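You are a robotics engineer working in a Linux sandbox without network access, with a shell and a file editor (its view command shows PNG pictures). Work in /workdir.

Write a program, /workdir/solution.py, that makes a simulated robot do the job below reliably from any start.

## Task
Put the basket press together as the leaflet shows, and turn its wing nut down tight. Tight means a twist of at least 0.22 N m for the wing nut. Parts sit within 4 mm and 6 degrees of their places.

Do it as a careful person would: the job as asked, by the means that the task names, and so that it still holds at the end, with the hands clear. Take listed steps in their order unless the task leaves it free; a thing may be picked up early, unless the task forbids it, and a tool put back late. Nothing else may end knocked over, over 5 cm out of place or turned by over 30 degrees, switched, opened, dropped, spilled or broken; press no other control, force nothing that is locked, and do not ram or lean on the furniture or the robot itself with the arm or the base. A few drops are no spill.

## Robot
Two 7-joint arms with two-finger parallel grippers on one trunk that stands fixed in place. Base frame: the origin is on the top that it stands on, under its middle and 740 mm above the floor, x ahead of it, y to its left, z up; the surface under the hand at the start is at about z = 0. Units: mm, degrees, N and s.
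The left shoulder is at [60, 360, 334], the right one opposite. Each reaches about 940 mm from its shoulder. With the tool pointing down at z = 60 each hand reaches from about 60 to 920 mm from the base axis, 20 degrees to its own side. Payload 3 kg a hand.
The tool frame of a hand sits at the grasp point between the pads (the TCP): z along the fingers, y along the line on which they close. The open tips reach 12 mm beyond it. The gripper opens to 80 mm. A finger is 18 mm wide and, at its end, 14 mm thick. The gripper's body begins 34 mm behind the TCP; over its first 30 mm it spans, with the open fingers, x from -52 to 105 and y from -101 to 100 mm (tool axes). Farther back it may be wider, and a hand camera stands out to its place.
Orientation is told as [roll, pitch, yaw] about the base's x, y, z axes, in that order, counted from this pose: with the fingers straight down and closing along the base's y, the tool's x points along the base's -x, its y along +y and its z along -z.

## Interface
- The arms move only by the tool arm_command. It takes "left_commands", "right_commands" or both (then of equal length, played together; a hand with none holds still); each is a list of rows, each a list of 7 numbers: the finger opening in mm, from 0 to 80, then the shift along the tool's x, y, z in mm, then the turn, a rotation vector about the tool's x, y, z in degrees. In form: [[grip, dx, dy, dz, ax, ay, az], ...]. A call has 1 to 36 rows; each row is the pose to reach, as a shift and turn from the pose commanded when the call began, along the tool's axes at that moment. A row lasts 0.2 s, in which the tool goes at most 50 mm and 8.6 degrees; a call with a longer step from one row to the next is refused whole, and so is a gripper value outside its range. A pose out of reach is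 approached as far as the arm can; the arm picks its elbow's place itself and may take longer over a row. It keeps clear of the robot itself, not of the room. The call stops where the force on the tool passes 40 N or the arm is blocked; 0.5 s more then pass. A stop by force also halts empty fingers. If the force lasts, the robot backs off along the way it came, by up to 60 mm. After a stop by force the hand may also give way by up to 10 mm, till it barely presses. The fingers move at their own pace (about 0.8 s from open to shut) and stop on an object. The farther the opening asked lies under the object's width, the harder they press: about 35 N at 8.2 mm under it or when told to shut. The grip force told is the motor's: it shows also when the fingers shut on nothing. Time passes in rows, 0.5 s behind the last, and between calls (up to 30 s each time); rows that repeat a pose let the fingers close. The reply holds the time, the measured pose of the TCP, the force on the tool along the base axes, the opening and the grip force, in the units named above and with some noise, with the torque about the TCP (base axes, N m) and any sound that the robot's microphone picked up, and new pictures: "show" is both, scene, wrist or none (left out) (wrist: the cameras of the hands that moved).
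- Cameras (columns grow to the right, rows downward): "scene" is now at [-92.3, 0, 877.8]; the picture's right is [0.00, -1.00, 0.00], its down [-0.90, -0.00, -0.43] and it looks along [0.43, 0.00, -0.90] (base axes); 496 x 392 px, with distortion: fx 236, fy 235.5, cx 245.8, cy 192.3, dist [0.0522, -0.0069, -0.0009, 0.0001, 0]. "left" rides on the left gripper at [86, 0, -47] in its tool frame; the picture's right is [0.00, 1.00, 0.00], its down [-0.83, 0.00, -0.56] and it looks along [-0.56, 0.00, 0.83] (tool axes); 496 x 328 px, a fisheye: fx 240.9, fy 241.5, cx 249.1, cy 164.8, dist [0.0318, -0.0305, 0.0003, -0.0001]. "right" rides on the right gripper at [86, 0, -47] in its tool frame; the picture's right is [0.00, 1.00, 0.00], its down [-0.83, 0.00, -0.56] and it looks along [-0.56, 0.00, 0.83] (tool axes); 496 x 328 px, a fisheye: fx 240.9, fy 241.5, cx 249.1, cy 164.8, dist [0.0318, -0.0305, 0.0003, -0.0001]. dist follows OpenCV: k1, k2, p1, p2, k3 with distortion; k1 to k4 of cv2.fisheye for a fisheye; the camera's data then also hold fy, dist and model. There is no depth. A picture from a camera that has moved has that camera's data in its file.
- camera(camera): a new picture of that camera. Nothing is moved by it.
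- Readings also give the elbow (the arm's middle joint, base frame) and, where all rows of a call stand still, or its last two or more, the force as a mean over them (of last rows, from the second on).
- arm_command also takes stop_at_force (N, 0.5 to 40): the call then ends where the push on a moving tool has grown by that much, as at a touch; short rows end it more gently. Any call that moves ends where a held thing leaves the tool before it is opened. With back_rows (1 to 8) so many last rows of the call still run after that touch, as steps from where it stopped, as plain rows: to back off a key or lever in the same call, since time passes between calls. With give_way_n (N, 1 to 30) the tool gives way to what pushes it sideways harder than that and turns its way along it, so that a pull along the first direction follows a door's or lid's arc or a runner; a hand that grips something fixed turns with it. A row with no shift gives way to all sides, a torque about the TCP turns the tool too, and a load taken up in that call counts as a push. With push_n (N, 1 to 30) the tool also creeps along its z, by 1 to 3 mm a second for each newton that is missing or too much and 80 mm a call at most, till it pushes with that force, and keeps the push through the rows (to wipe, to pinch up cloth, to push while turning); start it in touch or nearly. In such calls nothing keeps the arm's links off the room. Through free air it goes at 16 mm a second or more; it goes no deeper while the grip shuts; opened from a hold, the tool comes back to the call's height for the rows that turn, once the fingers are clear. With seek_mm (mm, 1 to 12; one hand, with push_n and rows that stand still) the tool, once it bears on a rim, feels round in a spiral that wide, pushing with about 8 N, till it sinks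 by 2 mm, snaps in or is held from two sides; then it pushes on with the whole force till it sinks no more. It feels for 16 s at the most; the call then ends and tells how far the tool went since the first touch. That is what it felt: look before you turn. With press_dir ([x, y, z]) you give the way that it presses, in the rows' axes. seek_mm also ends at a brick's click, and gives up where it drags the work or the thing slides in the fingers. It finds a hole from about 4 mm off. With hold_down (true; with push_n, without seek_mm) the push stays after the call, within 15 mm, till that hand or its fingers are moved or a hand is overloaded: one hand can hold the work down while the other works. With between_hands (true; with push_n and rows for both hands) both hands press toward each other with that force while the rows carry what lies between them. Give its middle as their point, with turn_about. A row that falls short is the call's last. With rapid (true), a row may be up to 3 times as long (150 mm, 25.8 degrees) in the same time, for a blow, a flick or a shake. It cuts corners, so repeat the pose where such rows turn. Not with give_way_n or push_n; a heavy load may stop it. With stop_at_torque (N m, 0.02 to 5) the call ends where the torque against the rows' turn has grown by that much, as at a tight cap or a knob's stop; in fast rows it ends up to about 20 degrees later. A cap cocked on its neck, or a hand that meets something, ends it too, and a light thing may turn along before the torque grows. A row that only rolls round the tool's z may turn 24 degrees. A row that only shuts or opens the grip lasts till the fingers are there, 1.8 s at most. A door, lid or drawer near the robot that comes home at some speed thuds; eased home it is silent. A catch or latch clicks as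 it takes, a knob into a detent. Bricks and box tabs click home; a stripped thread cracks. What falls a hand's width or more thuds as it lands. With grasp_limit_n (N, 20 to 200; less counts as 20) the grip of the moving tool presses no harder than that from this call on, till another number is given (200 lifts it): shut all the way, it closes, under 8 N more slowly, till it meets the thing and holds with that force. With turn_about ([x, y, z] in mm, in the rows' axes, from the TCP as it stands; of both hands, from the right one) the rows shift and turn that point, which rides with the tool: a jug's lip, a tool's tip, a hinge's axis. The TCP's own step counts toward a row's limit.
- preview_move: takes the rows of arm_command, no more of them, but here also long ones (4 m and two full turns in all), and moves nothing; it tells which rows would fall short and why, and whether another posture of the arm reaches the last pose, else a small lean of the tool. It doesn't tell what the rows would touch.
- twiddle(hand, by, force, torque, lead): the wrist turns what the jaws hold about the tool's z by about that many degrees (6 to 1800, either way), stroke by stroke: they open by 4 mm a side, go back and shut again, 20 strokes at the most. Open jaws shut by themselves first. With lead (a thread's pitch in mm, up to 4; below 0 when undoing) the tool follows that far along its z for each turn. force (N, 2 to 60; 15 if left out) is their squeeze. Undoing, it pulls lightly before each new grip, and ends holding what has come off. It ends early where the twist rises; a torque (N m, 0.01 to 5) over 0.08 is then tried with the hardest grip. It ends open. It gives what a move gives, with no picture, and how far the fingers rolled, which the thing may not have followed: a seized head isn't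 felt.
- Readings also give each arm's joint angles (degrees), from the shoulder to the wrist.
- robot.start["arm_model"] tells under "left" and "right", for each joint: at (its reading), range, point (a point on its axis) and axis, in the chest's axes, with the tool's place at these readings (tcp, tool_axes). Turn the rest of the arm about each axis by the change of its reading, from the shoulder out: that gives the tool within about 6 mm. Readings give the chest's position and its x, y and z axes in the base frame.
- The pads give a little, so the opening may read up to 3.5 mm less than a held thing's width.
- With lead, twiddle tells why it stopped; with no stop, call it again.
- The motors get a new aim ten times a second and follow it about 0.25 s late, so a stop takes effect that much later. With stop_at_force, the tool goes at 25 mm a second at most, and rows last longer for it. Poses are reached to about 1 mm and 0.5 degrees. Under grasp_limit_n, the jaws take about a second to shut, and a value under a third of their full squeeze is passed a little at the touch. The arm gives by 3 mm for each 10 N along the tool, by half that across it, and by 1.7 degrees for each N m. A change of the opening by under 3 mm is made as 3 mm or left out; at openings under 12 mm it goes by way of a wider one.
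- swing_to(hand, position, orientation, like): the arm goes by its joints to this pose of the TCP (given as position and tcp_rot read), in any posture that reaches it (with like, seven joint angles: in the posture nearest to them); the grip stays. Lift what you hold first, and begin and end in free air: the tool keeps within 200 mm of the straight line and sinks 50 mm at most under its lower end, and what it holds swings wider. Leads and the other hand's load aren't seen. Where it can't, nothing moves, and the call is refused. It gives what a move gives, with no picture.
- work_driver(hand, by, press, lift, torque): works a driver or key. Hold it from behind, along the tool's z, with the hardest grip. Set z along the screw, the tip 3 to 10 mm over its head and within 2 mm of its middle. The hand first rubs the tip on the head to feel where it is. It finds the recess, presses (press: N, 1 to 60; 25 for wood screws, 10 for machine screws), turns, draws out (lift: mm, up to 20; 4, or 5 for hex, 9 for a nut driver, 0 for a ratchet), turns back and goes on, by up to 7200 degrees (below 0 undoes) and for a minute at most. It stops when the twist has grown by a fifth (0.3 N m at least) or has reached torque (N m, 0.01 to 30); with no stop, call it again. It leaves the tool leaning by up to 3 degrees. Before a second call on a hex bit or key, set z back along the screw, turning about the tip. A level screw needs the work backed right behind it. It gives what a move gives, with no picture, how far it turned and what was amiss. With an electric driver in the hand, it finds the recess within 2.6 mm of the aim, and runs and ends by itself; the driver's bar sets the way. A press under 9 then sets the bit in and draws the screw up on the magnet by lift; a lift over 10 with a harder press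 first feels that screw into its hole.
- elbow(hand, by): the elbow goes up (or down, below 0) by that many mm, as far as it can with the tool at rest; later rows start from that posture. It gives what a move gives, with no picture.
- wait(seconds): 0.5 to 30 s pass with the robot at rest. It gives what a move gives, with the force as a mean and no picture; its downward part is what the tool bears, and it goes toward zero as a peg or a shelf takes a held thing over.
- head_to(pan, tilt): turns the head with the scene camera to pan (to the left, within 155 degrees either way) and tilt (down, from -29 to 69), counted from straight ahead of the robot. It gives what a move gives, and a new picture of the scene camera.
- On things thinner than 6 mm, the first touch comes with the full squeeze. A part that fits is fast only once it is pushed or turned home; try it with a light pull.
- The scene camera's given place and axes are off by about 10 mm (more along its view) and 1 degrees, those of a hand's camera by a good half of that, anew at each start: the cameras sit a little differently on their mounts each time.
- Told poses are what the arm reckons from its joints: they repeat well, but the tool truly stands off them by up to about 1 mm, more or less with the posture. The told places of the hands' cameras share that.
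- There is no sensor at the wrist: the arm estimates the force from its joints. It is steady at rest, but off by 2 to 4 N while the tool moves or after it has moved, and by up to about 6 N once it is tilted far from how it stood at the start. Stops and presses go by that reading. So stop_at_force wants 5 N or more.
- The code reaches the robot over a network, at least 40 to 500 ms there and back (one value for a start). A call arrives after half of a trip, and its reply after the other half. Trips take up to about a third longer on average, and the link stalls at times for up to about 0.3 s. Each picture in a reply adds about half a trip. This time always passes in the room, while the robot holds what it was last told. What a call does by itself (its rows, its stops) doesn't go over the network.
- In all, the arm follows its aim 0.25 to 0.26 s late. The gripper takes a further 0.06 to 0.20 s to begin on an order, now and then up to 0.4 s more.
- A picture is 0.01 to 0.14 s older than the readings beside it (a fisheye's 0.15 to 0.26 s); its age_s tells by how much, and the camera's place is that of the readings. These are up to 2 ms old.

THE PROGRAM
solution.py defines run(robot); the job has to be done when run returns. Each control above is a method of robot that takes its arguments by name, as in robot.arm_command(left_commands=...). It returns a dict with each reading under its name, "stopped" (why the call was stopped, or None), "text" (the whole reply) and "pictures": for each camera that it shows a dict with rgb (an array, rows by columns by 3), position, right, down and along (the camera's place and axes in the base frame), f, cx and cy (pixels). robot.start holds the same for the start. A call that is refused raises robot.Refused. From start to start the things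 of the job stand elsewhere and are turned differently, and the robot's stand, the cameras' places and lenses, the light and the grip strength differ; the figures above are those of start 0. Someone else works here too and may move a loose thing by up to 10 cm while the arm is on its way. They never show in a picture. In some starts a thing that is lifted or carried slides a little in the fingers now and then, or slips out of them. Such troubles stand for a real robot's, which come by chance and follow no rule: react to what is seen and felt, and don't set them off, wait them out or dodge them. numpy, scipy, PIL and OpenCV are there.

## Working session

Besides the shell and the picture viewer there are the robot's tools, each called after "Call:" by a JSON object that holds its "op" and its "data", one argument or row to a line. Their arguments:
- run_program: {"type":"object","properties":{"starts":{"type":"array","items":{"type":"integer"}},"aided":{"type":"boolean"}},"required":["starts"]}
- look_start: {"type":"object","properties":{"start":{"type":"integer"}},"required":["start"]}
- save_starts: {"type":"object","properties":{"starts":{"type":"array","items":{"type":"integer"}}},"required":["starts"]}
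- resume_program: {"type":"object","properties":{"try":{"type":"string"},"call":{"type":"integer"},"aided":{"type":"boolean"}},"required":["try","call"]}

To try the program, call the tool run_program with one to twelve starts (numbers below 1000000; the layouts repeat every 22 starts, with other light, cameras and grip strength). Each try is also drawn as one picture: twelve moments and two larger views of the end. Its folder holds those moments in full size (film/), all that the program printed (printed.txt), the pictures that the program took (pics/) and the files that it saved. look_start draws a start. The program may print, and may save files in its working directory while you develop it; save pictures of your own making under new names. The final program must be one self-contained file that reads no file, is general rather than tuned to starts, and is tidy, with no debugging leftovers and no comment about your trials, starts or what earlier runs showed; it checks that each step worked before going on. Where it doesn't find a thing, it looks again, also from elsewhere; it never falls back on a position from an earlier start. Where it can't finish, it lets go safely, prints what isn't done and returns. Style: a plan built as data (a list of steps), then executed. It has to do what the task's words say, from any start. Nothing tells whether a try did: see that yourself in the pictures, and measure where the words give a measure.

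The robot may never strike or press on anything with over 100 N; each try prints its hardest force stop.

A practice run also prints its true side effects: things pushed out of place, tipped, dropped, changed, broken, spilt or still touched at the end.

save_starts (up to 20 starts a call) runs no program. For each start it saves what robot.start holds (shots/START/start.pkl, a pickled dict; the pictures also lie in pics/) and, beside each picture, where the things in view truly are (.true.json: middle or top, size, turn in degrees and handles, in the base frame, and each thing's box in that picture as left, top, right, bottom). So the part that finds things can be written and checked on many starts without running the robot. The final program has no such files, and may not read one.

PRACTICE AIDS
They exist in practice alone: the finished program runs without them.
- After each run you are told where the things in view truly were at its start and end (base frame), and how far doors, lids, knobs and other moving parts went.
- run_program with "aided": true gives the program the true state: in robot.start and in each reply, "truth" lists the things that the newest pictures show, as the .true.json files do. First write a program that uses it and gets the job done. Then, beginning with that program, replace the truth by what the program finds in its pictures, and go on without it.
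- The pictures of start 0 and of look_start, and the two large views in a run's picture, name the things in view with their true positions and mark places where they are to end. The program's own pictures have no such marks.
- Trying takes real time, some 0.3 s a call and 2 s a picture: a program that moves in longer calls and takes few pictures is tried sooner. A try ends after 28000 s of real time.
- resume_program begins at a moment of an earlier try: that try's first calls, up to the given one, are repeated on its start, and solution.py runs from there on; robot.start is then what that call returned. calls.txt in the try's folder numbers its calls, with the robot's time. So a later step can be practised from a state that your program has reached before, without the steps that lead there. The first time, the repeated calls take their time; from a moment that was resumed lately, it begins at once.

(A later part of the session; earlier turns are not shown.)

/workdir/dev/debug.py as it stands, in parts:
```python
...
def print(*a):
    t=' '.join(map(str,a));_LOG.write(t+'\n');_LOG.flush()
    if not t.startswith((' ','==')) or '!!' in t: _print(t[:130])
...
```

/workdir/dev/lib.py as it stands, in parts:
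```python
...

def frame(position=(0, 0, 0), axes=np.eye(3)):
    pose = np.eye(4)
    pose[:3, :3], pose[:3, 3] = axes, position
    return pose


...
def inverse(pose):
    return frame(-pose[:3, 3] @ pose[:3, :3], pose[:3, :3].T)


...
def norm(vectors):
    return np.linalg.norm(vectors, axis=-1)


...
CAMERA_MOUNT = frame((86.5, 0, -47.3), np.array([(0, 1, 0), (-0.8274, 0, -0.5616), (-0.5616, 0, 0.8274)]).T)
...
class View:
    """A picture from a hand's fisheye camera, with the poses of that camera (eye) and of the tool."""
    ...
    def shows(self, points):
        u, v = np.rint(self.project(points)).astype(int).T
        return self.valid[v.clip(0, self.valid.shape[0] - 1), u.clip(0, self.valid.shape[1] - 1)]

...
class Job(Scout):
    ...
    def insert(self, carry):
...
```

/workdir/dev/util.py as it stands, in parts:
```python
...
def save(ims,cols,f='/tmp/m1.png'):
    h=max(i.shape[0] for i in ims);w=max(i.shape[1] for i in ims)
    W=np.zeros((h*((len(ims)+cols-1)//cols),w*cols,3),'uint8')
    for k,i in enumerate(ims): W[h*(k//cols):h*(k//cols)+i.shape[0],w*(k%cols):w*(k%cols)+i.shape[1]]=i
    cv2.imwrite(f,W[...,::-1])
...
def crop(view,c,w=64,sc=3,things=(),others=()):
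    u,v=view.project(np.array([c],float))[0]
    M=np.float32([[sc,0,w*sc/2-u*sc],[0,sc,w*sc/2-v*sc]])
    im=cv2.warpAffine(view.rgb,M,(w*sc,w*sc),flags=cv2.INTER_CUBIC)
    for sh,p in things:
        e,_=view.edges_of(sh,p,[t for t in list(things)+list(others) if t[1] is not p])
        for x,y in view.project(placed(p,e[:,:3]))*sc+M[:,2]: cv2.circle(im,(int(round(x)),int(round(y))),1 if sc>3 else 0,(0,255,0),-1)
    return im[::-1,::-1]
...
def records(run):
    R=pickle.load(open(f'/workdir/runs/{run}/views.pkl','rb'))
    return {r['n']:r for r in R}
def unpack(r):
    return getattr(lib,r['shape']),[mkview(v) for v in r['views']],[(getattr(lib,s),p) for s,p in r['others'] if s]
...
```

View /tmp/m1.png

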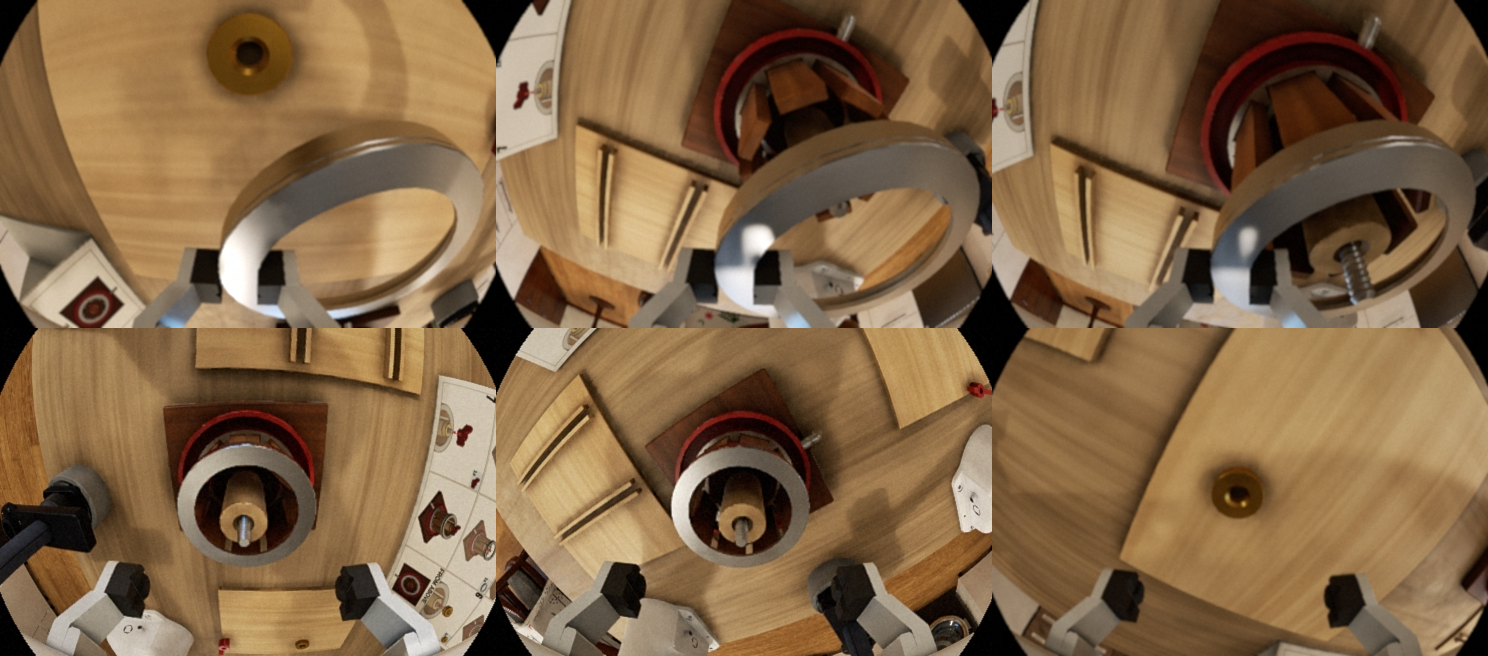

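```bash
cd /workdir && python3 - <<'E'
from PIL import Image
import glob,json,numpy as np
fs=sorted(glob.glob('runs/036_start101/pics/*t.png'))
sel=[f for f in fs if 365<int(f.split('/')[-1][:3])<431]+fs[-2:]
print([f.split('/')[-1] for f in sel])
import sys; sys.path.insert(0,'dev')
from util import *
ims=[]
for f in sel:
    j=json.load(open(f[:-3]+'json'));j['rgb']=np.array(Image.open(f).convert('RGB'))
    eye=frame(j['position'],np.array([j['right'],j['down'],j['along']]).T)
    v=View(j,eye@inverse(CAMERA_MOUNT),CAMERA_MOUNT,80);c=np.array([255,37,75.])
    if v.shows(c[None])[0]:
        w=int(np.clip(240*190/norm(eye[:3,3]-c),60,300));im=cv2.resize(np.ascontiguousarray(crop(v,c,w,3)),(370,370))
        im=(255*(im/255)**0.6).astype('uint8');cv2.putText(im,f.split('/')[-1],(3,14),0,.5,(255,255,255));ims.append(im)
save(ims[-12:],4)
E
```

```text
['367_left.png', '373_left.png', '376_left.png', '379_left.png', '393_right.png', '395_right.png', '399_right.png', '402_right.png', '404_right.png', '407_right.png', '409_right.png', '412_right.png', '414_right.png', '417_right.png', '419_right.png', '422_right.png', '426_right.png', '634_left.png', '637_left.png']
```

View /tmp/m1.png

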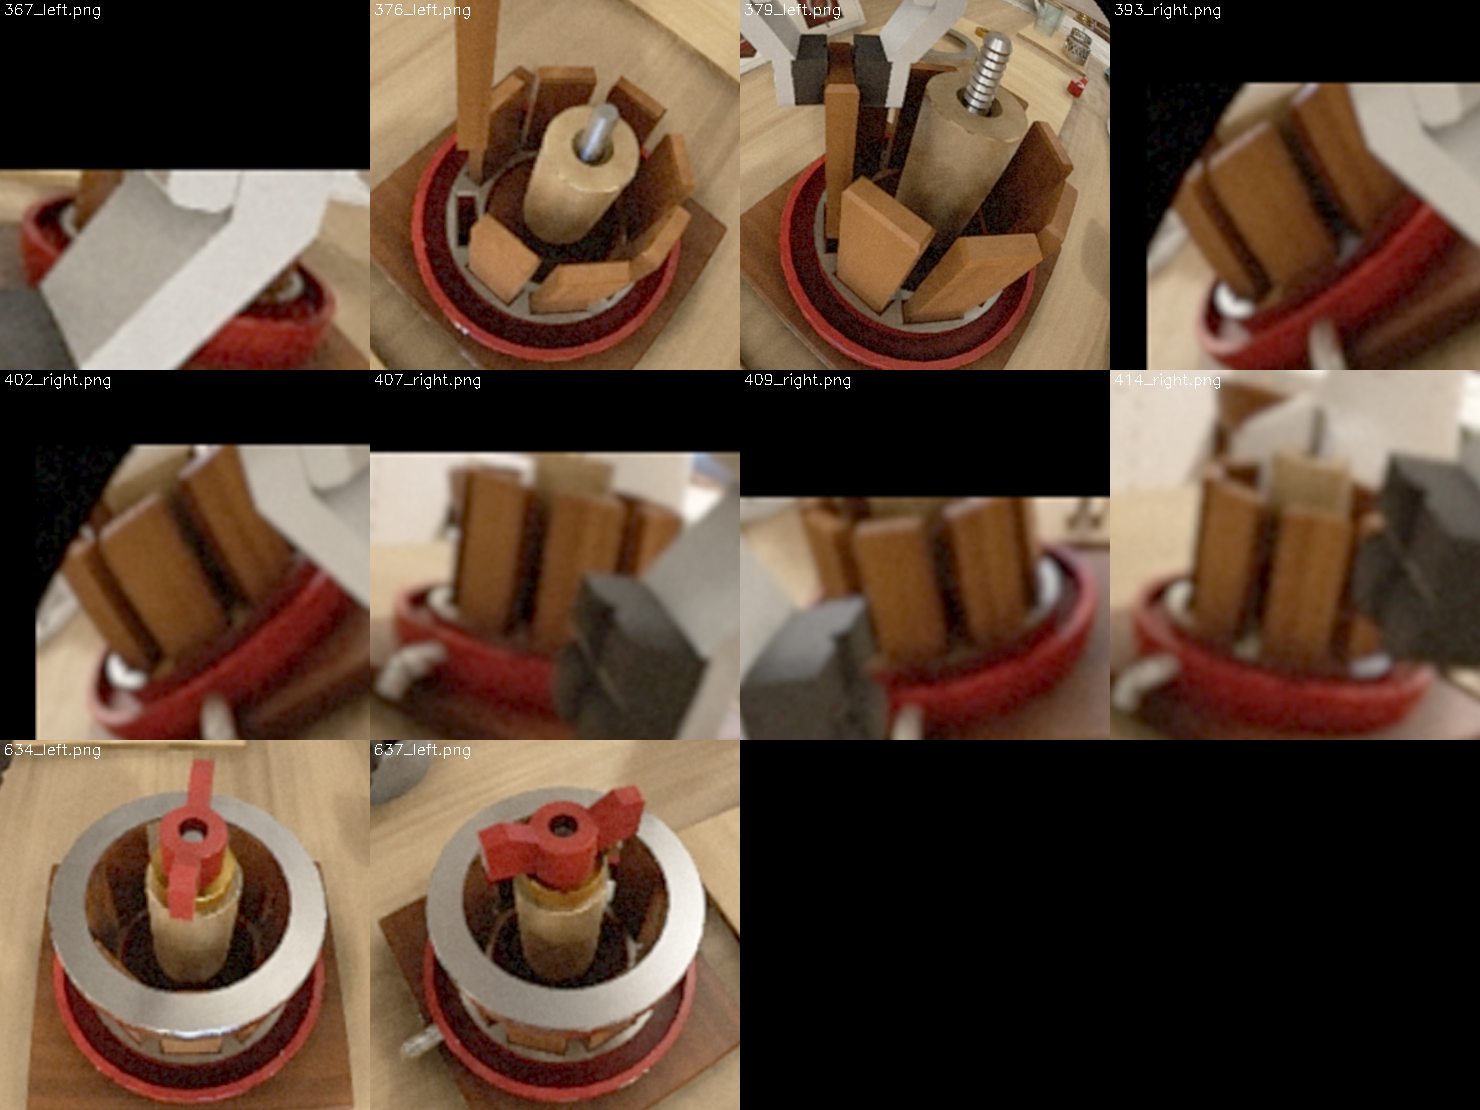

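```bash
cd /workdir && grep -c "_Spy" solution.py && grep -n "doubted" solution.py
```

```text
2
1312:        self.failed, self.doubted, self.misses = [], [], 0
1325:        # Glare can spoil this one view, so a place at which the part has been found again is not doubted twice.
1326:        if score < 0.35 and all(norm((pose - place)[:3, 3]) > 10 for place in self.doubted):
1327:            self.doubted.append(pose)
1646:        self.failed, self.doubted, self.misses = [], [], 0
```

Call:
{"op": "run_program", "data": {
  "starts": [103,102,104],
  "aided": true
}}

```text
start 103: the program ran to its end; ended at 1168 s after 572 calls; force stops 0; side effects: none; picture: runs/037_start103/film.png
truly, at the start (base frame, mm): basket press middle [260.0, -11.0, 77.0], turned 47.0 degrees; oak stave middle [440.0, 371.0, 53.0], turned -91.0 degrees; oak stave middle [439.0, 313.0, 53.0], turned -91.0 degrees; oak stave middle [438.0, 256.0, 53.0], turned -91.0 degrees; oak stave middle [436.0, 198.0, 53.0], turned -91.0 degrees; oak stave middle [321.0, 375.0, 53.0], turned -91.0 degrees; oak stave middle [319.0, 317.0, 53.0], turned -91.0 degrees; oak stave middle [318.0, 259.0, 53.0], turned -91.0 degrees; oak stave middle [316.0, 201.0, 53.0], turned -91.0 degrees; pressing plate middle [187.0, -210.0, 24.0], turned 83.0 degrees; steel hoop middle [355.0, -271.0, 17.0], turned -82.0 degrees; pressing block middle [455.0, -384.0, 45.0], turned -123.0 degrees; brass collar middle [367.0, -425.0, 13.0], turned -134.0 degrees; wing nut middle [227.0, -353.0, 24.0], turned 125.0 degrees; press leaflet middle [609.0, 50.0, 133.0], turned -90.0 degrees; fittings board middle [340.0, -300.0, 5.0], turned -90.0 degrees
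truly, at the end (base frame, mm): basket press middle [260.0, -11.0, 77.0], turned 47.0 degrees; oak stave middle [251.0, 43.0, 73.0], turned -177.0 degrees; oak stave middle [299.0, -2.0, 73.0], turned -88.0 degrees; oak stave middle [254.0, -51.0, 73.0], turned -178.0 degrees; oak stave middle [220.0, -39.0, 73.0], turned -43.0 degrees; oak stave middle [284.0, 30.0, 73.0], turned -43.0 degrees; oak stave middle [287.0, -36.0, 73.0], turned -133.0 degrees; oak stave middle [205.0, -6.0, 73.0], turned -88.0 degrees; oak stave middle [218.0, 28.0, 73.0], turned -133.0 degrees; pressing plate middle [253.0, -3.0, 45.0], turned 70.0 degrees; steel hoop middle [253.0, -5.0, 111.0], turned -56.0 degrees; pressing block middle [252.0, -4.0, 95.0], turned -59.0 degrees; brass collar middle [252.0, -4.0, 135.0], turned 61.0 degrees; wing nut middle [253.0, -4.0, 153.0], turned 95.0 degrees; gilt-rimmed glass middle [312.0, -585.0, 51.0], turned -90.0 degrees; gilt-rimmed glass middle [312.0, -705.0, 51.0], turned -90.0 degrees
Trouble when trying to put the collar on the block: the collar has slipped
ALL DONE
real 2251s cpu 144s calls 572

start 102: the program ran to its end; ended at 1306 s after 619 calls; force stops 0; side effects: none; picture: runs/037_start102/film.png
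truly, at the start (base frame, mm): basket press middle [261.0, -2.0, 77.0], turned -15.0 degrees; oak stave middle [440.0, 378.0, 53.0], turned -94.0 degrees; oak stave middle [436.0, 320.0, 53.0], turned -94.0 degrees; oak stave middle [432.0, 262.0, 53.0], turned -94.0 degrees; oak stave middle [427.0, 204.0, 53.0], turned -94.0 degrees; oak stave middle [321.0, 387.0, 53.0], turned -94.0 degrees; oak stave middle [316.0, 329.0, 53.0], turned -94.0 degrees; oak stave middle [312.0, 271.0, 53.0], turned -94.0 degrees; oak stave middle [308.0, 213.0, 53.0], turned -94.0 degrees; pressing plate middle [201.0, -253.0, 25.0], turned 134.0 degrees; steel hoop middle [369.0, -233.0, 17.0], turned 4.0 degrees; pressing block middle [453.0, -452.0, 19.0], turned -171.0 degrees; brass collar middle [486.0, -348.0, 15.0], turned 115.0 degrees; wing nut middle [172.0, -363.0, 12.0], turned 111.0 degrees; press leaflet middle [610.0, -10.0, 133.0], turned -90.0 degrees; stave board middle [344.0, 298.0, 12.0], turned -94.0 degrees
truly, at the end (base frame, mm): basket press middle [260.0, -2.0, 77.0], turned -15.0 degrees; oak stave middle [223.0, -15.0, 73.0], turned -61.0 degrees; oak stave middle [240.0, 49.0, 73.0], turned -150.0 degrees; oak stave middle [304.0, 32.0, 73.0], turned -60.0 degrees; oak stave middle [287.0, -32.0, 73.0], turned -150.0 degrees; oak stave middle [218.0, 21.0, 73.0], turned 75.0 degrees; oak stave middle [275.0, 54.0, 73.0], turned -15.0 degrees; oak stave middle [309.0, -3.0, 73.0], turned -105.0 degrees; oak stave middle [251.0, -37.0, 73.0], turned -14.0 degrees; pressing plate middle [263.0, 10.0, 45.0], turned 134.0 degrees; steel hoop middle [264.0, 9.0, 111.0], turned 56.0 degrees; pressing block middle [263.0, 9.0, 95.0], turned 90.0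 degrees; brass collar middle [263.0, 8.0, 135.0], turned 175.0 degrees; wing nut middle [263.0, 9.0, 153.0], turned -98.0 degrees; gilt-rimmed glass middle [312.0, -585.0, 51.0], turned -90.0 degrees; gilt-rimmed glass middle [312.0, -705.0, 51.0], turned -90.0 degrees
ALL DONE
real 2399s cpu 252s calls 619

start 104: the program ran to its end; ended at 6258 s after 2387 calls; force stops 0; side effects: none; picture: runs/037_start104/film.png
truly, at the start (base frame, mm): basket press middle [253.0, 2.0, 77.0], turned -120.0 degrees; oak stave middle [430.0, 367.0, 53.0], turned -90.0 degrees; oak stave middle [430.0, 309.0, 53.0], turned -90.0 degrees; oak stave middle [430.0, 251.0, 53.0], turned -90.0 degrees; oak stave middle [430.0, 193.0, 53.0], turned -90.0 degrees; oak stave middle [310.0, 367.0, 53.0], turned -90.0 degrees; oak stave middle [310.0, 309.0, 53.0], turned -90.0 degrees; oak stave middle [310.0, 251.0, 53.0], turned -90.0 degrees; oak stave middle [310.0, 193.0, 53.0], turned -90.0 degrees; pressing plate middle [223.0, -291.0, 25.0], turned 96.0 degrees; steel hoop middle [354.0, -248.0, 17.0], turned 105.0 degrees; pressing block middle [428.0, -404.0, 45.0], turned -68.0 degrees; brass collar middle [312.0, -360.0, 15.0], turned -21.0 degrees; press leaflet middle [610.0, -10.0, 133.0], turned -90.0 degrees; stave board middle [340.0, 280.0, 12.0], turned -90.0 degrees; fittings board middle [332.0, -304.0, 5.0], turned -82.0 degrees
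truly, at the end (base frame, mm): 
Trouble when trying to put the wing nut on the spindle: the nut is nowhere to be seen
Trouble when trying to put the wing nut on the spindle: the nut is nowhere to be seen
Trouble when trying to put the wing nut on the spindle: the nut is nowhere to be seen
Trouble when trying to put the wing nut on the spindle: the nut is nowhere to be seen
Trouble when trying to put the wing nut on the spindle: the nut is nowhere to be seen
Trouble when trying to put the wing nut on the spindle: the nut is nowhere to be seen
Trouble when trying to put the wing nut on the spindle: the nut is nowhere to be seen
Trouble when trying to put the wing nut on the spindle: the nut is nowhere to be seen
Trouble when trying to put the wing nut on the spindle: the nut is nowhere to be seen
Trouble when trying to put the wing nut on the spindle: the nut is nowhere to be seen
NOT DONE put the wing nut on the spindle
real 8625s cpu 2084s calls 2387
```

```bash
cd /workdir && awk '/== put the wing/{f=1} f' runs/037_start104/log.txt | grep -v REFUSED | cut -c1-190 | head -90; ls runs/037_start104
```

```text
== put the wing nut on the spindle after call 422 clock 834.5
  #99 inspect NUT 0.67 at [ 166.9 -393.4   11.2] tilt 90.6  err [-1.1 -0.4 -0.8] true tilt 90
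  plan nut None 0.0s
  plan nut None 1.5s
  plan nut None 1.4s
  plan nut None 1.4s
  drag nut ('right', [173.0, -392.0, 38.0], [-0.8, 0.21, -0.56], [-30.0, -63.0, 0.0]) 24.2s
    c428 r {} p[222.7, -360.7, 78.5] f[0.6, -1.5, -2.3] t[-0.01, 0.11, -0.42] w0.0  
    c431 r {'stop_at_force': 6} p[173.2, -391.9, 37.6] f[-0.1, -0.5, 2.5] t[-0.14, -0.3, 0.1] w0.0 stopped in row 16 (right hand): the force on the tool changed by as mu 
    c432 r {'stop_at_force': 6} p[173.3, -392.0, 37.6] f[-0.8, -0.8, 1.6] t[-0.07, -0.24, -0.05] w0.0 stopped in row 2 (right hand): the force on the tool changed by as muc 
    c433 r {'push_n': 7, 'press_dir': [-0.8290375725550416, -0.0, 0.559192903470747]} p[173.6, -392.0, 37.5] f[-0.9, -1.1, 5.9] t[-0.03, -0.25, -0.08] w0.0  
    c434 r {'stop_at_force': 18} p[142.8, -455.1, 35.8] f[0.5, 0.9, 1.7] t[-0.13, -0.21, -0.12] w0.0  
  #100 locate NUT 0.60 at [ 157.9 -415.7   15.5] tilt 142.3  err [-0.1  0.3  2.5] true tilt 139
  #101 inspect NUT 0.66 at [ 157.2 -415.8   12.8] tilt 141.2  err [-0.8  0.2 -0.2] true tilt 139
  plan nut None 0.0s
  plan nut None 1.8s
  plan nut None 1.8s
  plan nut None 1.9s
  plan nut None 1.8s
  drag nut ('right', [163.0, -416.0, 45.0], [-0.72, 0.41, -0.56], [-62.0, -78.0, 0.0]) 29.8s
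    c450 r {} p[212.8, -383.1, 82.1] f[-0.1, -2.9, -0.7] t[0.26, -0.14, -0.35] w0.0  
    c453 r {'stop_at_force': 6} p[163.5, -415.9, 45.2] f[-0.8, -3.4, 4.5] t[-0.1, -0.55, -0.41] w0.0 stopped in row 15 (right hand): the force on the tool changed by as mu 
    c454 r {'stop_at_force': 6} p[163.6, -416.0, 45.1] f[-1.0, -2.7, 3.0] t[-0.06, -0.3, -0.3] w0.0 stopped in row 2 (right hand): the force on the tool changed by as muc 
    c455 r {'push_n': 7, 'press_dir': [-0.8290375725550416, -0.0, 0.559192903470747]} p[163.6, -416.0, 44.9] f[-1.6, -2.5, 6.5] t[-0.04, -0.28, -0.32] w0.0  
    c456 r {'stop_at_force': 18} p[101.1, -494.1, 43.3] f[-1.3, -0.7, 2.6] t[-0.15, -0.23, -0.27] w0.0  
     others []
  #102 locate NUT 0.68 at [ 153.  -423.8   15. ] tilt 179.5  
     others [([156, -447, 22], 0.17)]
  #103 locate NUT 0.67 at [ 153.7 -424.1   14.8] tilt 179.0  
  #104 locate NUT 0.71 at [ 153.5 -422.9   15.3] tilt 179.6  
     others []
     others []
     others []
  #105 locate NUT 0.10 at [325.  -57.5  27.1] tilt 108.0  
     others []
     others []
  #106 locate NUT 0.07 at [255.4  79.9  31.7] tilt 178.0  
     others [([253, -3, 155], 0.03), ([257, -1, 172], 0.02)]
  #107 locate NUT 0.23 at [304.2  46.3  40.2] tilt 94.0  
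     others [([251, 21, 108], 0.23), ([258, -29, 113], 0.2)]
  #108 locate NUT 0.26 at [235.4   4.3 110.1] tilt 103.2  
     others [([288, 13, 111], 0.25), ([322, -26, 45], 0.2)]
  #109 inspect NUT 0.27 at [235.5   3.3 114. ] tilt 75.1  
  #110 inspect NUT 0.22 at [288.5  13.7 112.1] tilt 104.1  
     others []
     others []
     others []
     others []
     others []
     others []
     others []
     others []
     others []
  #111 locate NUT 0.08 at [155.5 619.3  15.6] tilt 100.8  
     others []
     others []
Trouble when trying to put the wing nut on the spindle: the nut is nowhere to be seen
  #112 locate NUT 0.66 at [ 153.1 -423.1   14.2] tilt 179.2  
     others [([158, -447, 23], 0.14)]
  #113 locate NUT 0.63 at [ 154.1 -424.1   15.8] tilt 178.4  
  #114 locate NUT 0.66 at [ 153.2 -422.9   16.2] tilt 179.6  
     others []
     others []
     others []
  #115 locate NUT 0.00 at [306.3 -61.7  30.1] tilt 58.8  
     others []
     others []
  #116 locate NUT 0.01 at [264.4  -3.5 159.2] tilt 19.3  
     others [([178, -115, 22], 0.0)]
  #117 locate NUT 0.27 at [305.6 -56.1  47.9] tilt 84.3  
     others [([316, 32, 46], 0.16), ([318, -40, 70], 0.12)]
  #118 inspect NUT 0.25 at [308.4 -53.2  49.3] tilt 76.3  
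  #119 locate NUT 0.30 at [238.3 -21.3 110.5] tilt 94.4  
     others [([313, 32, 42], 0.21), ([275, 21, 113], 0.19)]
  #120 inspect NUT 0.19 at [256.7 -32.  107.5] tilt 84.8  
     others []
     others []
     others []
     others []
     others []
     others []
     others []
     others []
     others []
     others []
  #121 locate NUT 0.06 at [275.9 664.   13.4] tilt 174.1  
     others []
Trouble when trying to put the wing nut on the spindle: the nut is nowhere to be seen
  #122 locate NUT 0.70 at [ 152.8 -423.6   15.5] tilt 179.8  
  #123 locate NUT 0.59 at [ 153.6 -423.9   15.9] tilt 178.9  
calls.txt
dbg0.jpg
dbg1.jpg
dbg2.jpg
dbg3.jpg
dbg4.jpg
dbg5.jpg
dbg6.jpg
film
film.png
log.txt
pics
printed.txt
solution.py
state_0.txt
state_123.txt
state_13.txt
state_147.txt
state_174.txt
state_201.txt
state_226.txt
state_2387.txt
state_257.txt
state_26.txt
state_282.txt
state_312.txt
state_336.txt
state_365.txt
state_395.txt
state_422.txt
state_43.txt
state_55.txt
state_67.txt
state_94.txt
views.pkl
```

View /workdir/runs/037_start104/film.png

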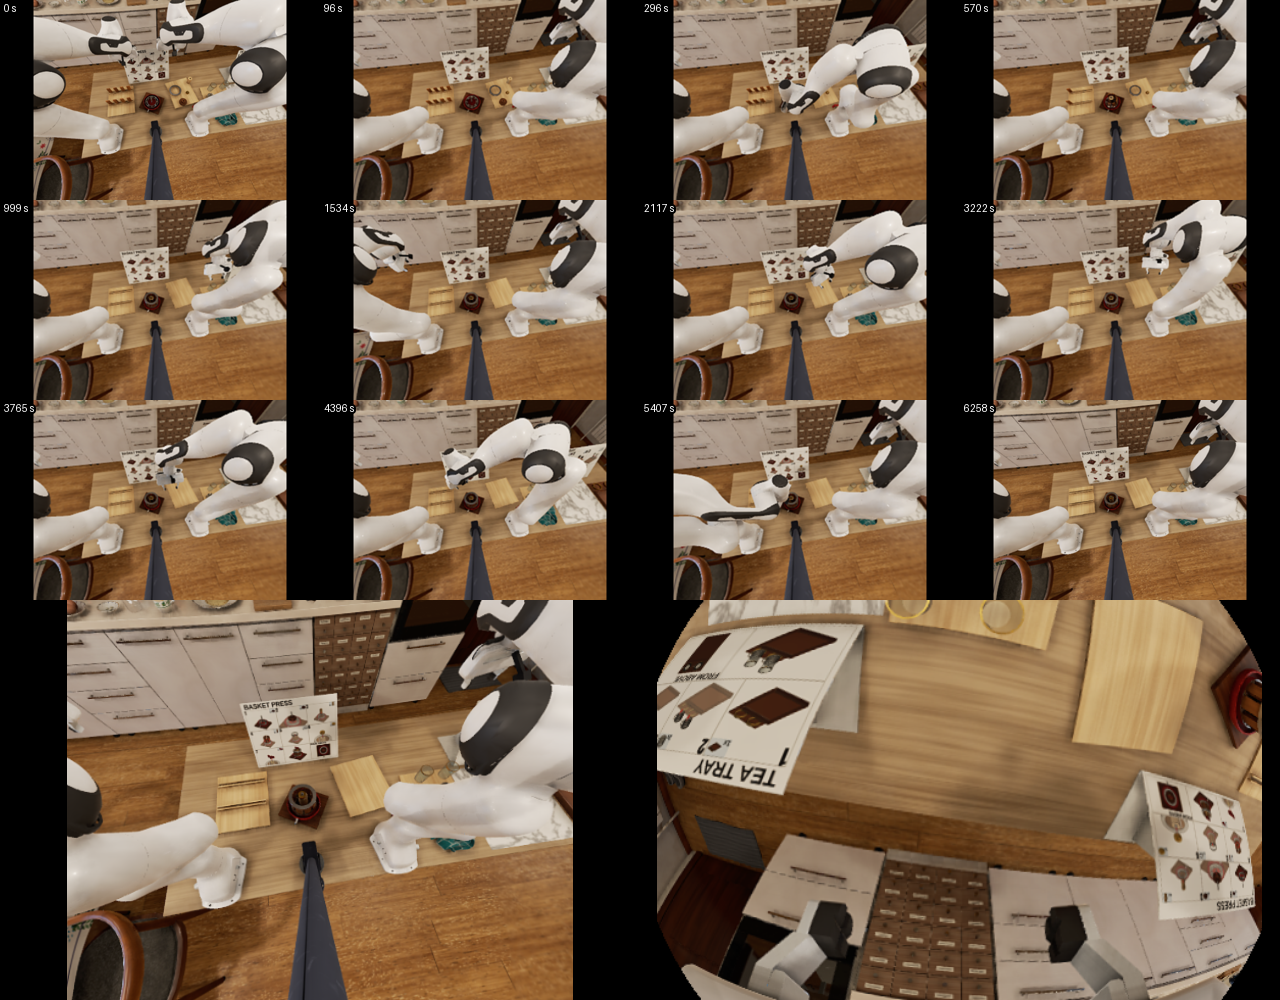

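```bash
cd /workdir && sed -n 60,125p src/20_body.py; cat dev/t_16.py; cat dev/t_probe.py | head -40
```

```text
    link6 = pose[:3, :3] @ spin(2, -q7)
    wrist = pose[:3, 3] - link6 @ JOINTS[6][1] - SHOULDER
    upper, fore = np.add(JOINTS[2][1], JOINTS[3][1]), np.array(JOINTS[4][1])
    straight = angle_between(unit(upper), unit(fore))
    with np.errstate(invalid="ignore"):
        bend = (norm(wrist) ** 2 - upper @ upper - fore @ fore) / (2 * norm(upper) * norm(fore))
        q4 = straight + np.degrees(np.arccos(bend))
        in4, in6 = spin(1, -q4) @ upper + fore, np.einsum("pij,pi->pj", link6, wrist)
        q6 = np.degrees(branch * np.arccos(in4[:, 2] / np.hypot(in6[:, 0], in6[:, 2]))
                        - np.arctan2(in6[:, 0], in6[:, 2]))
    in5 = np.einsum("pij,pj->pi", spin(1, q6), in6)
    q5 = np.degrees(np.arctan2(0, in4[:, 0]) - np.arctan2(in5[:, 1], in5[:, 0]))
    link3 = link6 @ spin(1, -q6) @ spin(2, -q5) @ spin(1, -q4)
    q1 = np.degrees(np.arctan2(link3[:, 1, 2], link3[:, 0, 2]))
    q2 = np.degrees(np.arccos(np.clip(link3[:, 2, 2], -1, 1)))
    q3 = np.degrees(np.arctan2(link3[:, 2, 1], -link3[:, 2, 0]))
    found = np.r_[np.c_[q1, q2, q3, q4, q5, q6, q7], np.c_[q1 + 180, -q2, q3 + 180, q4, q5, q6, q7]]
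    found[:, :6] = (found[:, :6] + 180) % 360 - 180
    return found[((found > JOINT_RANGE[:, 0]) & (found < JOINT_RANGE[:, 1])).all(1)]


def grid(xs, ys, zs):
    return np.stack(np.meshgrid(xs, ys, zs), axis=-1).reshape(-1, 3).astype(float)


HAND_BODY = np.vstack(
    [grid(np.linspace(-18, 18, 7), np.linspace(-100, 100, 33), [-34]),
     grid([-22, 22], np.linspace(-102, 102, 27), [-44]), grid([-28, 28], np.linspace(-102, 102, 15), [-62, -90]),
     grid([-52, -44, -36, -28], np.linspace(-17, 17, 5), [-42]), grid([-52], [-17, 0, 17], [-60, -78]),
     placed(CAMERA_MOUNT, grid([-13, 0, 13], [-13, 0, 13], [0, -13, -27])),
     line((25, 0, -88), (85, 0, -64), 10)[:, :3]])


def finger_points(opening):
    half = np.vstack([grid([-9, 0, 9], [0, 7, 14], [-4, 4, 12]), grid([-10, 0, 10], [12, 20], [-10]),
                      grid([-10, 0, 10], [18, 26], [-17, -27])]) + (0, opening / 2, 0)
    return np.vstack([half, half * (1, -1, 1)])


def fingers(opening):
    """The fingers as the hand's camera sees them; the edges are those of the black pads."""
    solids, edges = [box(-20, 20, -103, 103, -90, -33)], []
    for side in (-1, 1):
        def y(depth):
            return side * (opening / 2 + depth)
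        solids += [box(-9, 9, *sorted((y(0), y(15))), -5.5, 11.5), box(-10, 10, *sorted((y(8), y(27))), -34, -5.5)]
        edges += [line((8.75, y(9.5), -4), (8.75, y(9.5), 10.5), 12), line((8.75, y(1), 10.8), (8.75, y(9), 10.8), 8),
                  line((-8.75, y(1), -4.2), (-8.75, y(7), -4.2), 6)]
    return Shape(solids, edges)
from t_mc import *
j,tag=case(int(sys.argv[1]));P=j.things['nut'].pose;print(tag,P[:3,3],{k:t.pose[:3,3].round().tolist() for k,t in j.things.items() if k in('holder','glass','board')})
for g in PARTS['nut'].pinches[-288:]:
  for tw in PARTS['nut'].twins:
    T=P@tw@g.pose
    if T[2,2]>-.3: continue
    f,b=hand_gaps(j.others(),T,[g.opening]);tg=trunk_gap(T,g.opening)
    if tg<0 or b<0: continue
    q=postures_for('right',T);c=j.clearance('right',q,True) if len(q) else np.zeros((1,1))-99;k=c.min(1).argmax()
    print('w',round(g.width),'z',T[:3,2],'y',T[:2,1],'f %.1f b %.1f tg %.1f'%(f,b,tg),'arm %.0f'%c[k].min(),c[k].argmin(),np.round([j.choose_posture(h,[T@shift(z=-55),T,lifted(T)])[1] for h in('right','left')],1))
from util import *
D=pickle.load(open('/workdir/runs/024_start5/probe.pkl','rb'))
from collections import Counter
print(Counter((d['msg'][0].split(': ')[1].split(';')[0] if d['msg'] else '') for d in D))
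def feats(q,w):
    b=arm_balls('right',np.array(q,float))[0];T=link_poses('right',q)[0,6]
    dt=lambda P:distance_to(TRUNK,placed(T,P),200.).min()
    n=len(HAND_BODY)
    own=norm(b[:,None]-b[None])-BALL_RADIUS-BALL_RADIUS[:,None]
    tr=distance_to(TRUNK,b,200.)-BALL_RADIUS
    return [dt(finger_points(w)),dt(HAND_BODY[:-37]),dt(HAND_BODY[-37:]),tr[BALL_LINK==5].min(),tr[BALL_LINK==4].min(),own[BALL_LINK==6][:,BALL_LINK<=1].min(),own[BALL_LINK==5][:,BALL_LINK<=1].min(),own[BALL_LINK==4][:,BALL_LINK<=1].min()]
if __name__=='__main__':
  print('fing body cam L5 L4 | 6 5 4')
  for d in D[:90]:
    m=d['msg'][0] if d['msg'] else ''
    print('B' if 'body' in m else 'o' if m else '-',np.round(feats(d['q'],d['w'])).astype(int),int(d['w']),d['T'][:3,3].round(),d['q'].round()[[3,5]])
```

```bash
cd /workdir && for r in runs/0{28,34,35,37}_start*; do if grep -q "drag nut" $r/log.txt 2>/dev/null && [ $r != runs/037_start104 ]; then echo "=== $r"; awk '/== put the wing/{f=1} /== turn the/{f=0} f' $r/log.txt | grep -E "inspect NUT|drag nut|plan nut \(|Trouble" | cut -c1-110; fi; done; for s in $(seq 0 21); do python3 - <<E
import json,glob
o=None
for f in glob.glob('shots/$s/pics/*.true.json'):
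    for t in json.load(open(f))['things']:
        if t['name']=='wing nut': o=t
print($s,o and (o['centre'],o.get('tilt')),end='; ')
E
done
```

```text
=== runs/028_start14
  #100 inspect NUT 0.65 at [ 171.8 -363.3   11.1] tilt 90.5  err [-0.2 -0.3 -0.9] true tilt 90
  drag nut ('right', [183.0, -369.0, 38.0], [-0.83, 0.0, -0.56], [0.0, 100.0, 0.0]) 27.5s
  #101 inspect NUT 0.59 at [ 172.3 -263.1   13.5] tilt 89.4  err [ 0.3 -0.1  1.5] true tilt 90
  plan nut (8.0, 'right', 'grip', 449, 'to', [420.0, -360.0, 22.0]) 1.8s
  #105 inspect NUT 0.65 at [ 420.4 -359.8   21.5] tilt 91.8  err [-0.6  0.2 -0.5] true tilt 90
  plan nut (9.8, 'left', 'grip', 407, 'to', [420.0, 120.0, 17.0]) 32.9s
  #109 inspect NUT 0.72 at [424.3 111.4  11.7] tilt 0.5  err [-0.7 -0.6 -2.3] true tilt 0
  plan nut (2.7, 'left', 'grip', 0, 'to', [264.0, 9.0, 161.0]) 0.8s
=== runs/028_start17
  #93 inspect NUT 0.67 at [ 170.3 -396.6   13.5] tilt 2.1  err [-1.7  0.4 -0.5] true tilt 0
  drag nut ('right', [175.0, -397.0, 41.0], [-0.83, 0.0, -0.56], [18.0, -8.0, 0.0]) 31.3s
  #94 inspect NUT 0.65 at [ 186.2 -403.4   13.4] tilt 9.7  err [-2.8  0.6 -0.6] true tilt 0
  plan nut (6.2, 'right', 'grip', 332, 'to', [420.0, -360.0, 24.0]) 1.8s
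  #98 inspect NUT 0.70 at [ 419.9 -360.7   22.8] tilt 0.1  err [-1.1  0.3 -1.2] true tilt 0
  plan nut (2.7, 'right', 'grip', 0, 'to', [295.0, -22.0, 160.0]) 0.5s
=== runs/034_start38
  #95 inspect NUT 0.69 at [ 167.4 -393.5    9.5] tilt 88.9  err [-0.6 -0.5 -2.5] true tilt 90
  drag nut ('right', [172.0, -395.0, 38.0], [-0.8, 0.21, -0.56], [-30.0, -63.0, 0.0]) 51.7s
  #97 inspect NUT 0.70 at [ 167.4 -392.9    9.4] tilt 89.7  err [-1.6  0.1 -2.6] true tilt 90
  drag nut ('right', [172.0, -394.0, 38.0], [-0.8, 0.21, -0.56], [-30.0, -63.0, 0.0]) 34.3s
  #99 inspect NUT 0.63 at [ 169.  -395.2   12. ] tilt 88.0  err [-1.  -0.2  0. ] true tilt 90
  drag nut ('right', [173.0, -398.0, 39.0], [-0.72, 0.41, -0.56], [14.0, -14.0, 0.0]) 32.5s
  #100 inspect NUT 0.71 at [ 170.4 -392.5   11.4] tilt 89.5  err [-0.6 -0.5 -0.6] true tilt 90
  drag nut ('right', [175.0, -394.0, 38.0], [-0.8, 0.21, -0.56], [-43.0, -90.0, 0.0]) 21.8s
  #101 inspect NUT 0.00 at [ 122.9 -484.8   11.7] tilt 86.5  err [-48.1 -92.8  -0.3] true tilt 90
  #103 inspect NUT 0.70 at [ 170.8 -392.4   10.6] tilt 88.4  err [-0.2 -0.4 -1.4] true tilt 90
  drag nut ('right', [176.0, -394.0, 39.0], [-0.8, 0.21, -0.56], [-43.0, -90.0, 0.0]) 19.9s
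  #104 inspect NUT 0.00 at [ 127.2 -478.4   12. ] tilt 98.9  err [-44.8 -86.4  -0. ] true tilt 90
  #106 inspect NUT 0.70 at [ 171.3 -391.8   10.8] tilt 89.3  err [-0.7  0.2 -1.2] true tilt 90
  drag nut ('right', [176.0, -394.0, 38.0], [-0.72, 0.41, -0.56], [8.0, -18.0, 0.0]) 19.7s
  #107 inspect NUT 0.70 at [ 171.9 -391.7   11.8] tilt 90.7  err [-0.1 -0.7 -0.2] true tilt 90
  drag nut ('right', [176.0, -394.0, 38.0], [-0.72, 0.41, -0.56], [8.0, -18.0, 0.0]) 20.6s
  #108 inspect NUT 0.72 at [ 171.5 -391.2   11.5] tilt 88.1  err [-0.5 -0.2 -0.5] true tilt 90
  drag nut ('right', [176.0, -394.0, 39.0], [-0.72, 0.41, -0.56], [8.0, -18.0, 0.0]) 18.8s
Trouble when trying to put the wing nut on the spindle: the nut cannot be held so as to fit it
  #109 inspect NUT 0.69 at [ 172.8 -397.2   11.1] tilt 88.6  err [-0.2  0.8 -0.9] true tilt 90
  drag nut ('right', [178.0, -396.0, 38.0], [-0.8, -0.21, -0.56], [8.0, -18.0, 0.0]) 19.4s
  #110 inspect NUT 0.70 at [ 177.2 -408.9   11.6] tilt 91.0  err [ 0.2  0.1 -0.4] true tilt 90
  drag nut ('right', [182.0, -408.0, 38.0], [-0.8, -0.21, -0.56], [8.0, -18.0, 0.0]) 18.9s
  #111 inspect NUT 0.70 at [ 182.2 -420.    11.6] tilt 90.9  err [ 0.2 -0.  -0.4] true tilt 90
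  drag nut ('right', [185.0, -421.0, 39.0], [-0.64, 0.37, -0.67], [0.0, -20.0, 0.0]) 21.3s
  #112 inspect NUT 0.65 at [ 182.2 -432.4   10.5] tilt 90.1  err [ 0.2  0.6 -1.5] true tilt 90
  drag nut ('right', [182.0, -432.0, 39.0], [-0.15, 0.55, -0.82], [-30.0, -63.0, 0.0]) 19.5s
Trouble when trying to put the wing nut on the spindle: no clear way for the right arm
  #113 inspect NUT 0.67 at [ 182.4 -432.7   11.8] tilt 90.4  err [ 0.4  0.3 -0.2] true tilt 90
  drag nut ('right', [182.0, -432.0, 39.0], [-0.15, 0.55, -0.82], [-30.0, -63.0, 0.0]) 18.8s
  #115 inspect NUT 0.67 at [ 181.5 -433.5   11.9] tilt 90.1  err [ 0.5  0.5 -0.1] true tilt 90
  drag nut ('right', [181.0, -433.0, 39.0], [-0.15, 0.55, -0.82], [-30.0, -63.0, 0.0]) 19.1s
  #116 inspect NUT 0.00 at [ 145.2 -500.1   11.9] tilt 98.1  err [-33.8 -64.1  -0.1] true tilt 90
  #118 inspect NUT 0.67 at [ 179.4 -436.1   12.1] tilt 91.6  err [ 0.4 -0.1  0.1] true tilt 90
  drag nut ('right', [182.0, -438.0, 39.0], [-0.64, 0.37, -0.67], [0.0, -20.0, 0.0]) 19.7s
  #119 inspect NUT 0.67 at [ 179.2 -436.4   11.1] tilt 89.9  err [ 0.2  0.6 -0.9] true tilt 90
  drag nut ('right', [182.0, -438.0, 39.0], [-0.64, 0.37, -0.67], [0.0, -20.0, 0.0]) 21.6s
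  #120 inspect NUT 0.67 at [ 178.9 -449.7   10.2] tilt 89.8  err [-0.1  0.3 -1.8] true tilt 90
  plan nut (16.5, 'right', 'grip', 815, 'to', [420.0, 80.0, 12.0]) 1.9s
  #124 inspect NUT 0.62 at [414.1  88.4  11.1] tilt 89.6  err [ 0.1  0.4 -0.9] true tilt 90
  plan nut (5.6, 'right', 'grip', 338, 'to', [420.0, -340.0, 22.0]) 3.5s
  #128 inspect NUT 0.66 at [ 421.7 -341.9   20.5] tilt 89.9  err [ 0.7  0.1 -1.5] true tilt 90
  plan nut (12.7, 'right', 'grip', 540, 'to', [240.0, -380.0, 24.0]) 26.5s
  #132 inspect NUT 0.65 at [ 238.7 -380.5   22.3] tilt 0.6  err [-0.3  0.5 -1.7] true tilt 0
  plan nut (4.8, 'right', 'grip', 11, 'to', [261.0, -3.0, 161.0]) 2.7s
=== runs/035_start38
  #1 inspect NUT 0.69 at [ 168.1 -393.2   11. ] tilt 89.4  err [ 0.1 -0.2 -1. ] true tilt 90
  drag nut ('right', [174.0, -392.0, 38.0], [-0.8, 0.21, -0.56], [-30.0, -63.0, 0.0]) 22.6s
  #3 inspect NUT 0.69 at [ 161.4 -408.6   12.4] tilt 140.7  err [-0.6 -0.6 -0.6] true tilt 139
  drag nut ('right', [168.0, -409.0, 45.0], [-0.72, 0.41, -0.56], [-62.0, -78.0, 0.0]) 27.9s
  #5 inspect NUT 0.77 at [ 158.2 -418.6   12.7] tilt 179.6  err [ 0.2  0.4 -1.3] true tilt 180
  drag nut ('right', [164.0, -420.0, 41.0], [-0.59, 0.59, -0.56], [-78.0, -62.0, 0.0]) 30.9s
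  #6 inspect NUT 0.69 at [  80.7 -479.7   13.2] tilt 178.5  err [-0.3  0.3 -0.8] true tilt 180
  plan nut (7.0, 'right', 'grip', 135, 'to', [420.0, -340.0, 24.0]) 1.8s
  #10 inspect NUT 0.71 at [ 420.9 -340.2   22.5] tilt 178.5  err [-0.1  0.8 -1.5] true tilt 180
  plan nut (8.7, 'right', 'grip', 343, 'to', [420.0, -220.0, 22.0]) 69.1s
  #14 inspect NUT 0.63 at [ 423.7 -219.2   19.9] tilt 90.7  err [ 0.7 -0.2 -2.1] true tilt 90
  plan nut (10.2, 'right', 'grip', 550, 'to', [420.0, -340.0, 24.0]) 25.7s
  #18 inspect NUT 0.66 at [ 421.7 -340.1   21.9] tilt 0.5  err [ 0.7 -0.1 -2.1] true tilt 0
  plan nut (2.7, 'right', 'grip', 0, 'to', [261.0, -3.0, 161.0]) 0.7s
=== runs/037_start102
  #98 inspect NUT 0.66 at [ 171.4 -363.2   11.1] tilt 89.1  err [-0.6 -0.2 -0.9] true tilt 90
  drag nut ('right', [182.0, -372.0, 38.0], [-0.83, 0.0, -0.56], [0.0, 100.0, 0.0]) 31.6s
  #99 inspect NUT 0.56 at [ 170.5 -264.1   12. ] tilt 86.5  err [-0.5 -0.1  0. ] true tilt 90
  plan nut (8.5, 'right', 'grip', 449, 'to', [420.0, -360.0, 23.0]) 2.2s
  #103 inspect NUT 0.65 at [ 419.7 -359.7   21.4] tilt 91.2  err [-0.3  0.3 -0.6] true tilt 90
  plan nut (11.3, 'left', 'grip', 443, 'to', [420.0, -220.0, 27.0]) 41.5s
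  #107 inspect NUT 0.70 at [ 414.9 -222.4   21.8] tilt 0.7  err [-0.1  0.6 -2.2] true tilt 0
  plan nut (2.7, 'right', 'grip', 0, 'to', [263.0, 9.0, 161.0]) 0.9s
0 ([181.0, -391.0, 24.0], 0); 1 ([194.0, -449.0, 24.0], 0); 2 ([244.0, -365.0, 24.0], 0); 3 ([167.0, -496.0, 14.0], 0); 4 ([236.0, -397.0, 24.0], 0); 5 ([163.0, -225.0, 14.0], 0); 6 ([217.0, -311.0, 24.0], 0); 7 ([181.0, -435.0, 18.0], 27); 8 ([162.0, -203.0, 14.0], 0); 9 ([177.0, -328.0, 14.0], 0); 10 ([195.0, -311.0, 24.0], 0); 11 ([159.0, -183.0, 14.0], 0); 12 ([249.0, -402.0, 24.0], 0); 13 ([205.0, -353.0, 24.0], 0); 14 ([172.0, -363.0, 12.0], 90); 15 ([227.0, -353.0, 24.0], 0); 16 None; 17 None; 18 ([178.0, -318.0, 24.0], 0); 19 ([235.0, -411.0, 24.0], 0); 20 ([196.0, -430.0, 24.0], 0); 21 ([210.0, -383.0, 24.0], 0); 
```

```bash
cd /workdir && export PYTHONPATH=$PYTHONPATH:/workdir/dev OMP_NUM_THREADS=1 && sed -n 1,40p src/20_body.py; cat > /tmp/a.py <<'E'
from util import *
R=records('037_start104')
keep={n:R[n] for n in (99,100,101,102,103,104)};pickle.dump(keep,open('/tmp/r104.pkl','wb'))
ims=[]
for n in (99,101,102):
    sh,vs,o=unpack(R[n])
    for v in vs[:2]: ims.append(v.rgb)
save(ims,2)
E
python3 /tmp/a.py; nproc
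```

```text
# ---------------------------------------------------------------- the robot's body

# The left arm is the mirror image of the right one. Joints and links are given for the right arm stretched
# upward, from its shoulder: a joint as its axis (1 is y, 2 is z) and its offset from the joint before it.
SHOULDER = np.array([60.0, -360.0, 334.0])
JOINTS = [(2, (0, 0, 0)), (1, (0, 0, 0)), (2, (0, 0, 316)), (1, (82.5, 0, 0)), (2, (-82.5, 0, 384)),
          (1, (0, 0, 0)), (2, (-88, 0, 207))]
JOINT_RANGE = np.array([(-164, 164), (-99, 99), (-164, 164), (6, 174), (-164, 164), (-15, 179), (-209, 119)])
MIRROR = {"right": np.eye(4), "left": np.diag([1.0, -1, 1, 1])}
OTHER = {"left": "right", "right": "left"}
# Balls that cover the arm: link, middle in that link's frame, radius. The last link's frame is the tool's.
BALLS = np.array(
    [(0, 0, -72, 0, 57), (0, 0, -25, -30, 60), (1, 0, 72, 0, 57), (1, 0, 25, 50, 60), (1, 0, 0, 120, 60),
     (1, 0, 0, 170, 60), (2, 0, 0, -100, 60), (2, 15, 10, -55, 55), (2, 82, 58, 0, 55), (3, 0, -58, 0, 55),
     (3, 0, 0, 0, 55), (3, -70, -10, 55, 55), (3, -82, 0, 100, 58), (4, 0, 0, -220, 58), (4, 0, 45, -175, 48),
     (4, 0, 80, -125, 36), (4, 0, 90, -70, 36), (4, 0, 75, 0, 54), (5, 0, 0, 0, 50), (5, -85, 0, 15, 48),
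     (5, -85, 0, -35, 50), (6, 0, 0, -140, 48), (6, 38, -50, -128, 28), (6, -38, 0, -60, 26),
     (6, 55, 0, -82, 14), (6, 93, 0, -60, 20), (6, 0, -42, -12, 26), (6, 0, 42, -12, 26), (6, 0, 0, -10, 24)]
    + [(6, 0, y, z, 34) for y in (-75, -25, 25, 75) for z in (-58, -90)], float)
BALL_LINK, BALL_RADIUS = BALLS[:, 0].astype(int), BALLS[:, 4]
COLUMN = Shape([Tube(0, 71, 0, 100), Tube(0, 65, 100, 135), Tube(0, 58, 135, 334), box(-160, -45, -95, 95, 0, 100)])
MAST = Shape([Tube(0, 70, 0, 150), Tube(0, 35, 150, 900)])
TRUNK = [(COLUMN, shift(60, -360)), (COLUMN, shift(60, 360)), (MAST, np.eye(4))]
TRUNK_MARGIN = 30.0  # the robot keeps its hands so far from its own body
CAMERA_MOUNT = frame((86.5, 0, -47.3), np.array([(0, 1, 0), (-0.8274, 0, -0.5616), (-0.5616, 0, 0.8274)]).T)


def spin(axis, degrees):
    """Rotation matrices about y (axis 1) or z (axis 2), for an array of angles."""
    a = np.radians(degrees)
    i, j = (2, 0) if axis == 1 else (0, 1)
    out = np.zeros(np.shape(a) + (3, 3))
    out[..., axis, axis] = 1
    out[..., i, i] = out[..., j, j] = np.cos(a)
    out[..., j, i], out[..., i, j] = np.sin(a), -np.sin(a)
    return out


def link_poses(hand, postures):
    """The poses of the seven links, for each row of joint angles."""
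1
```

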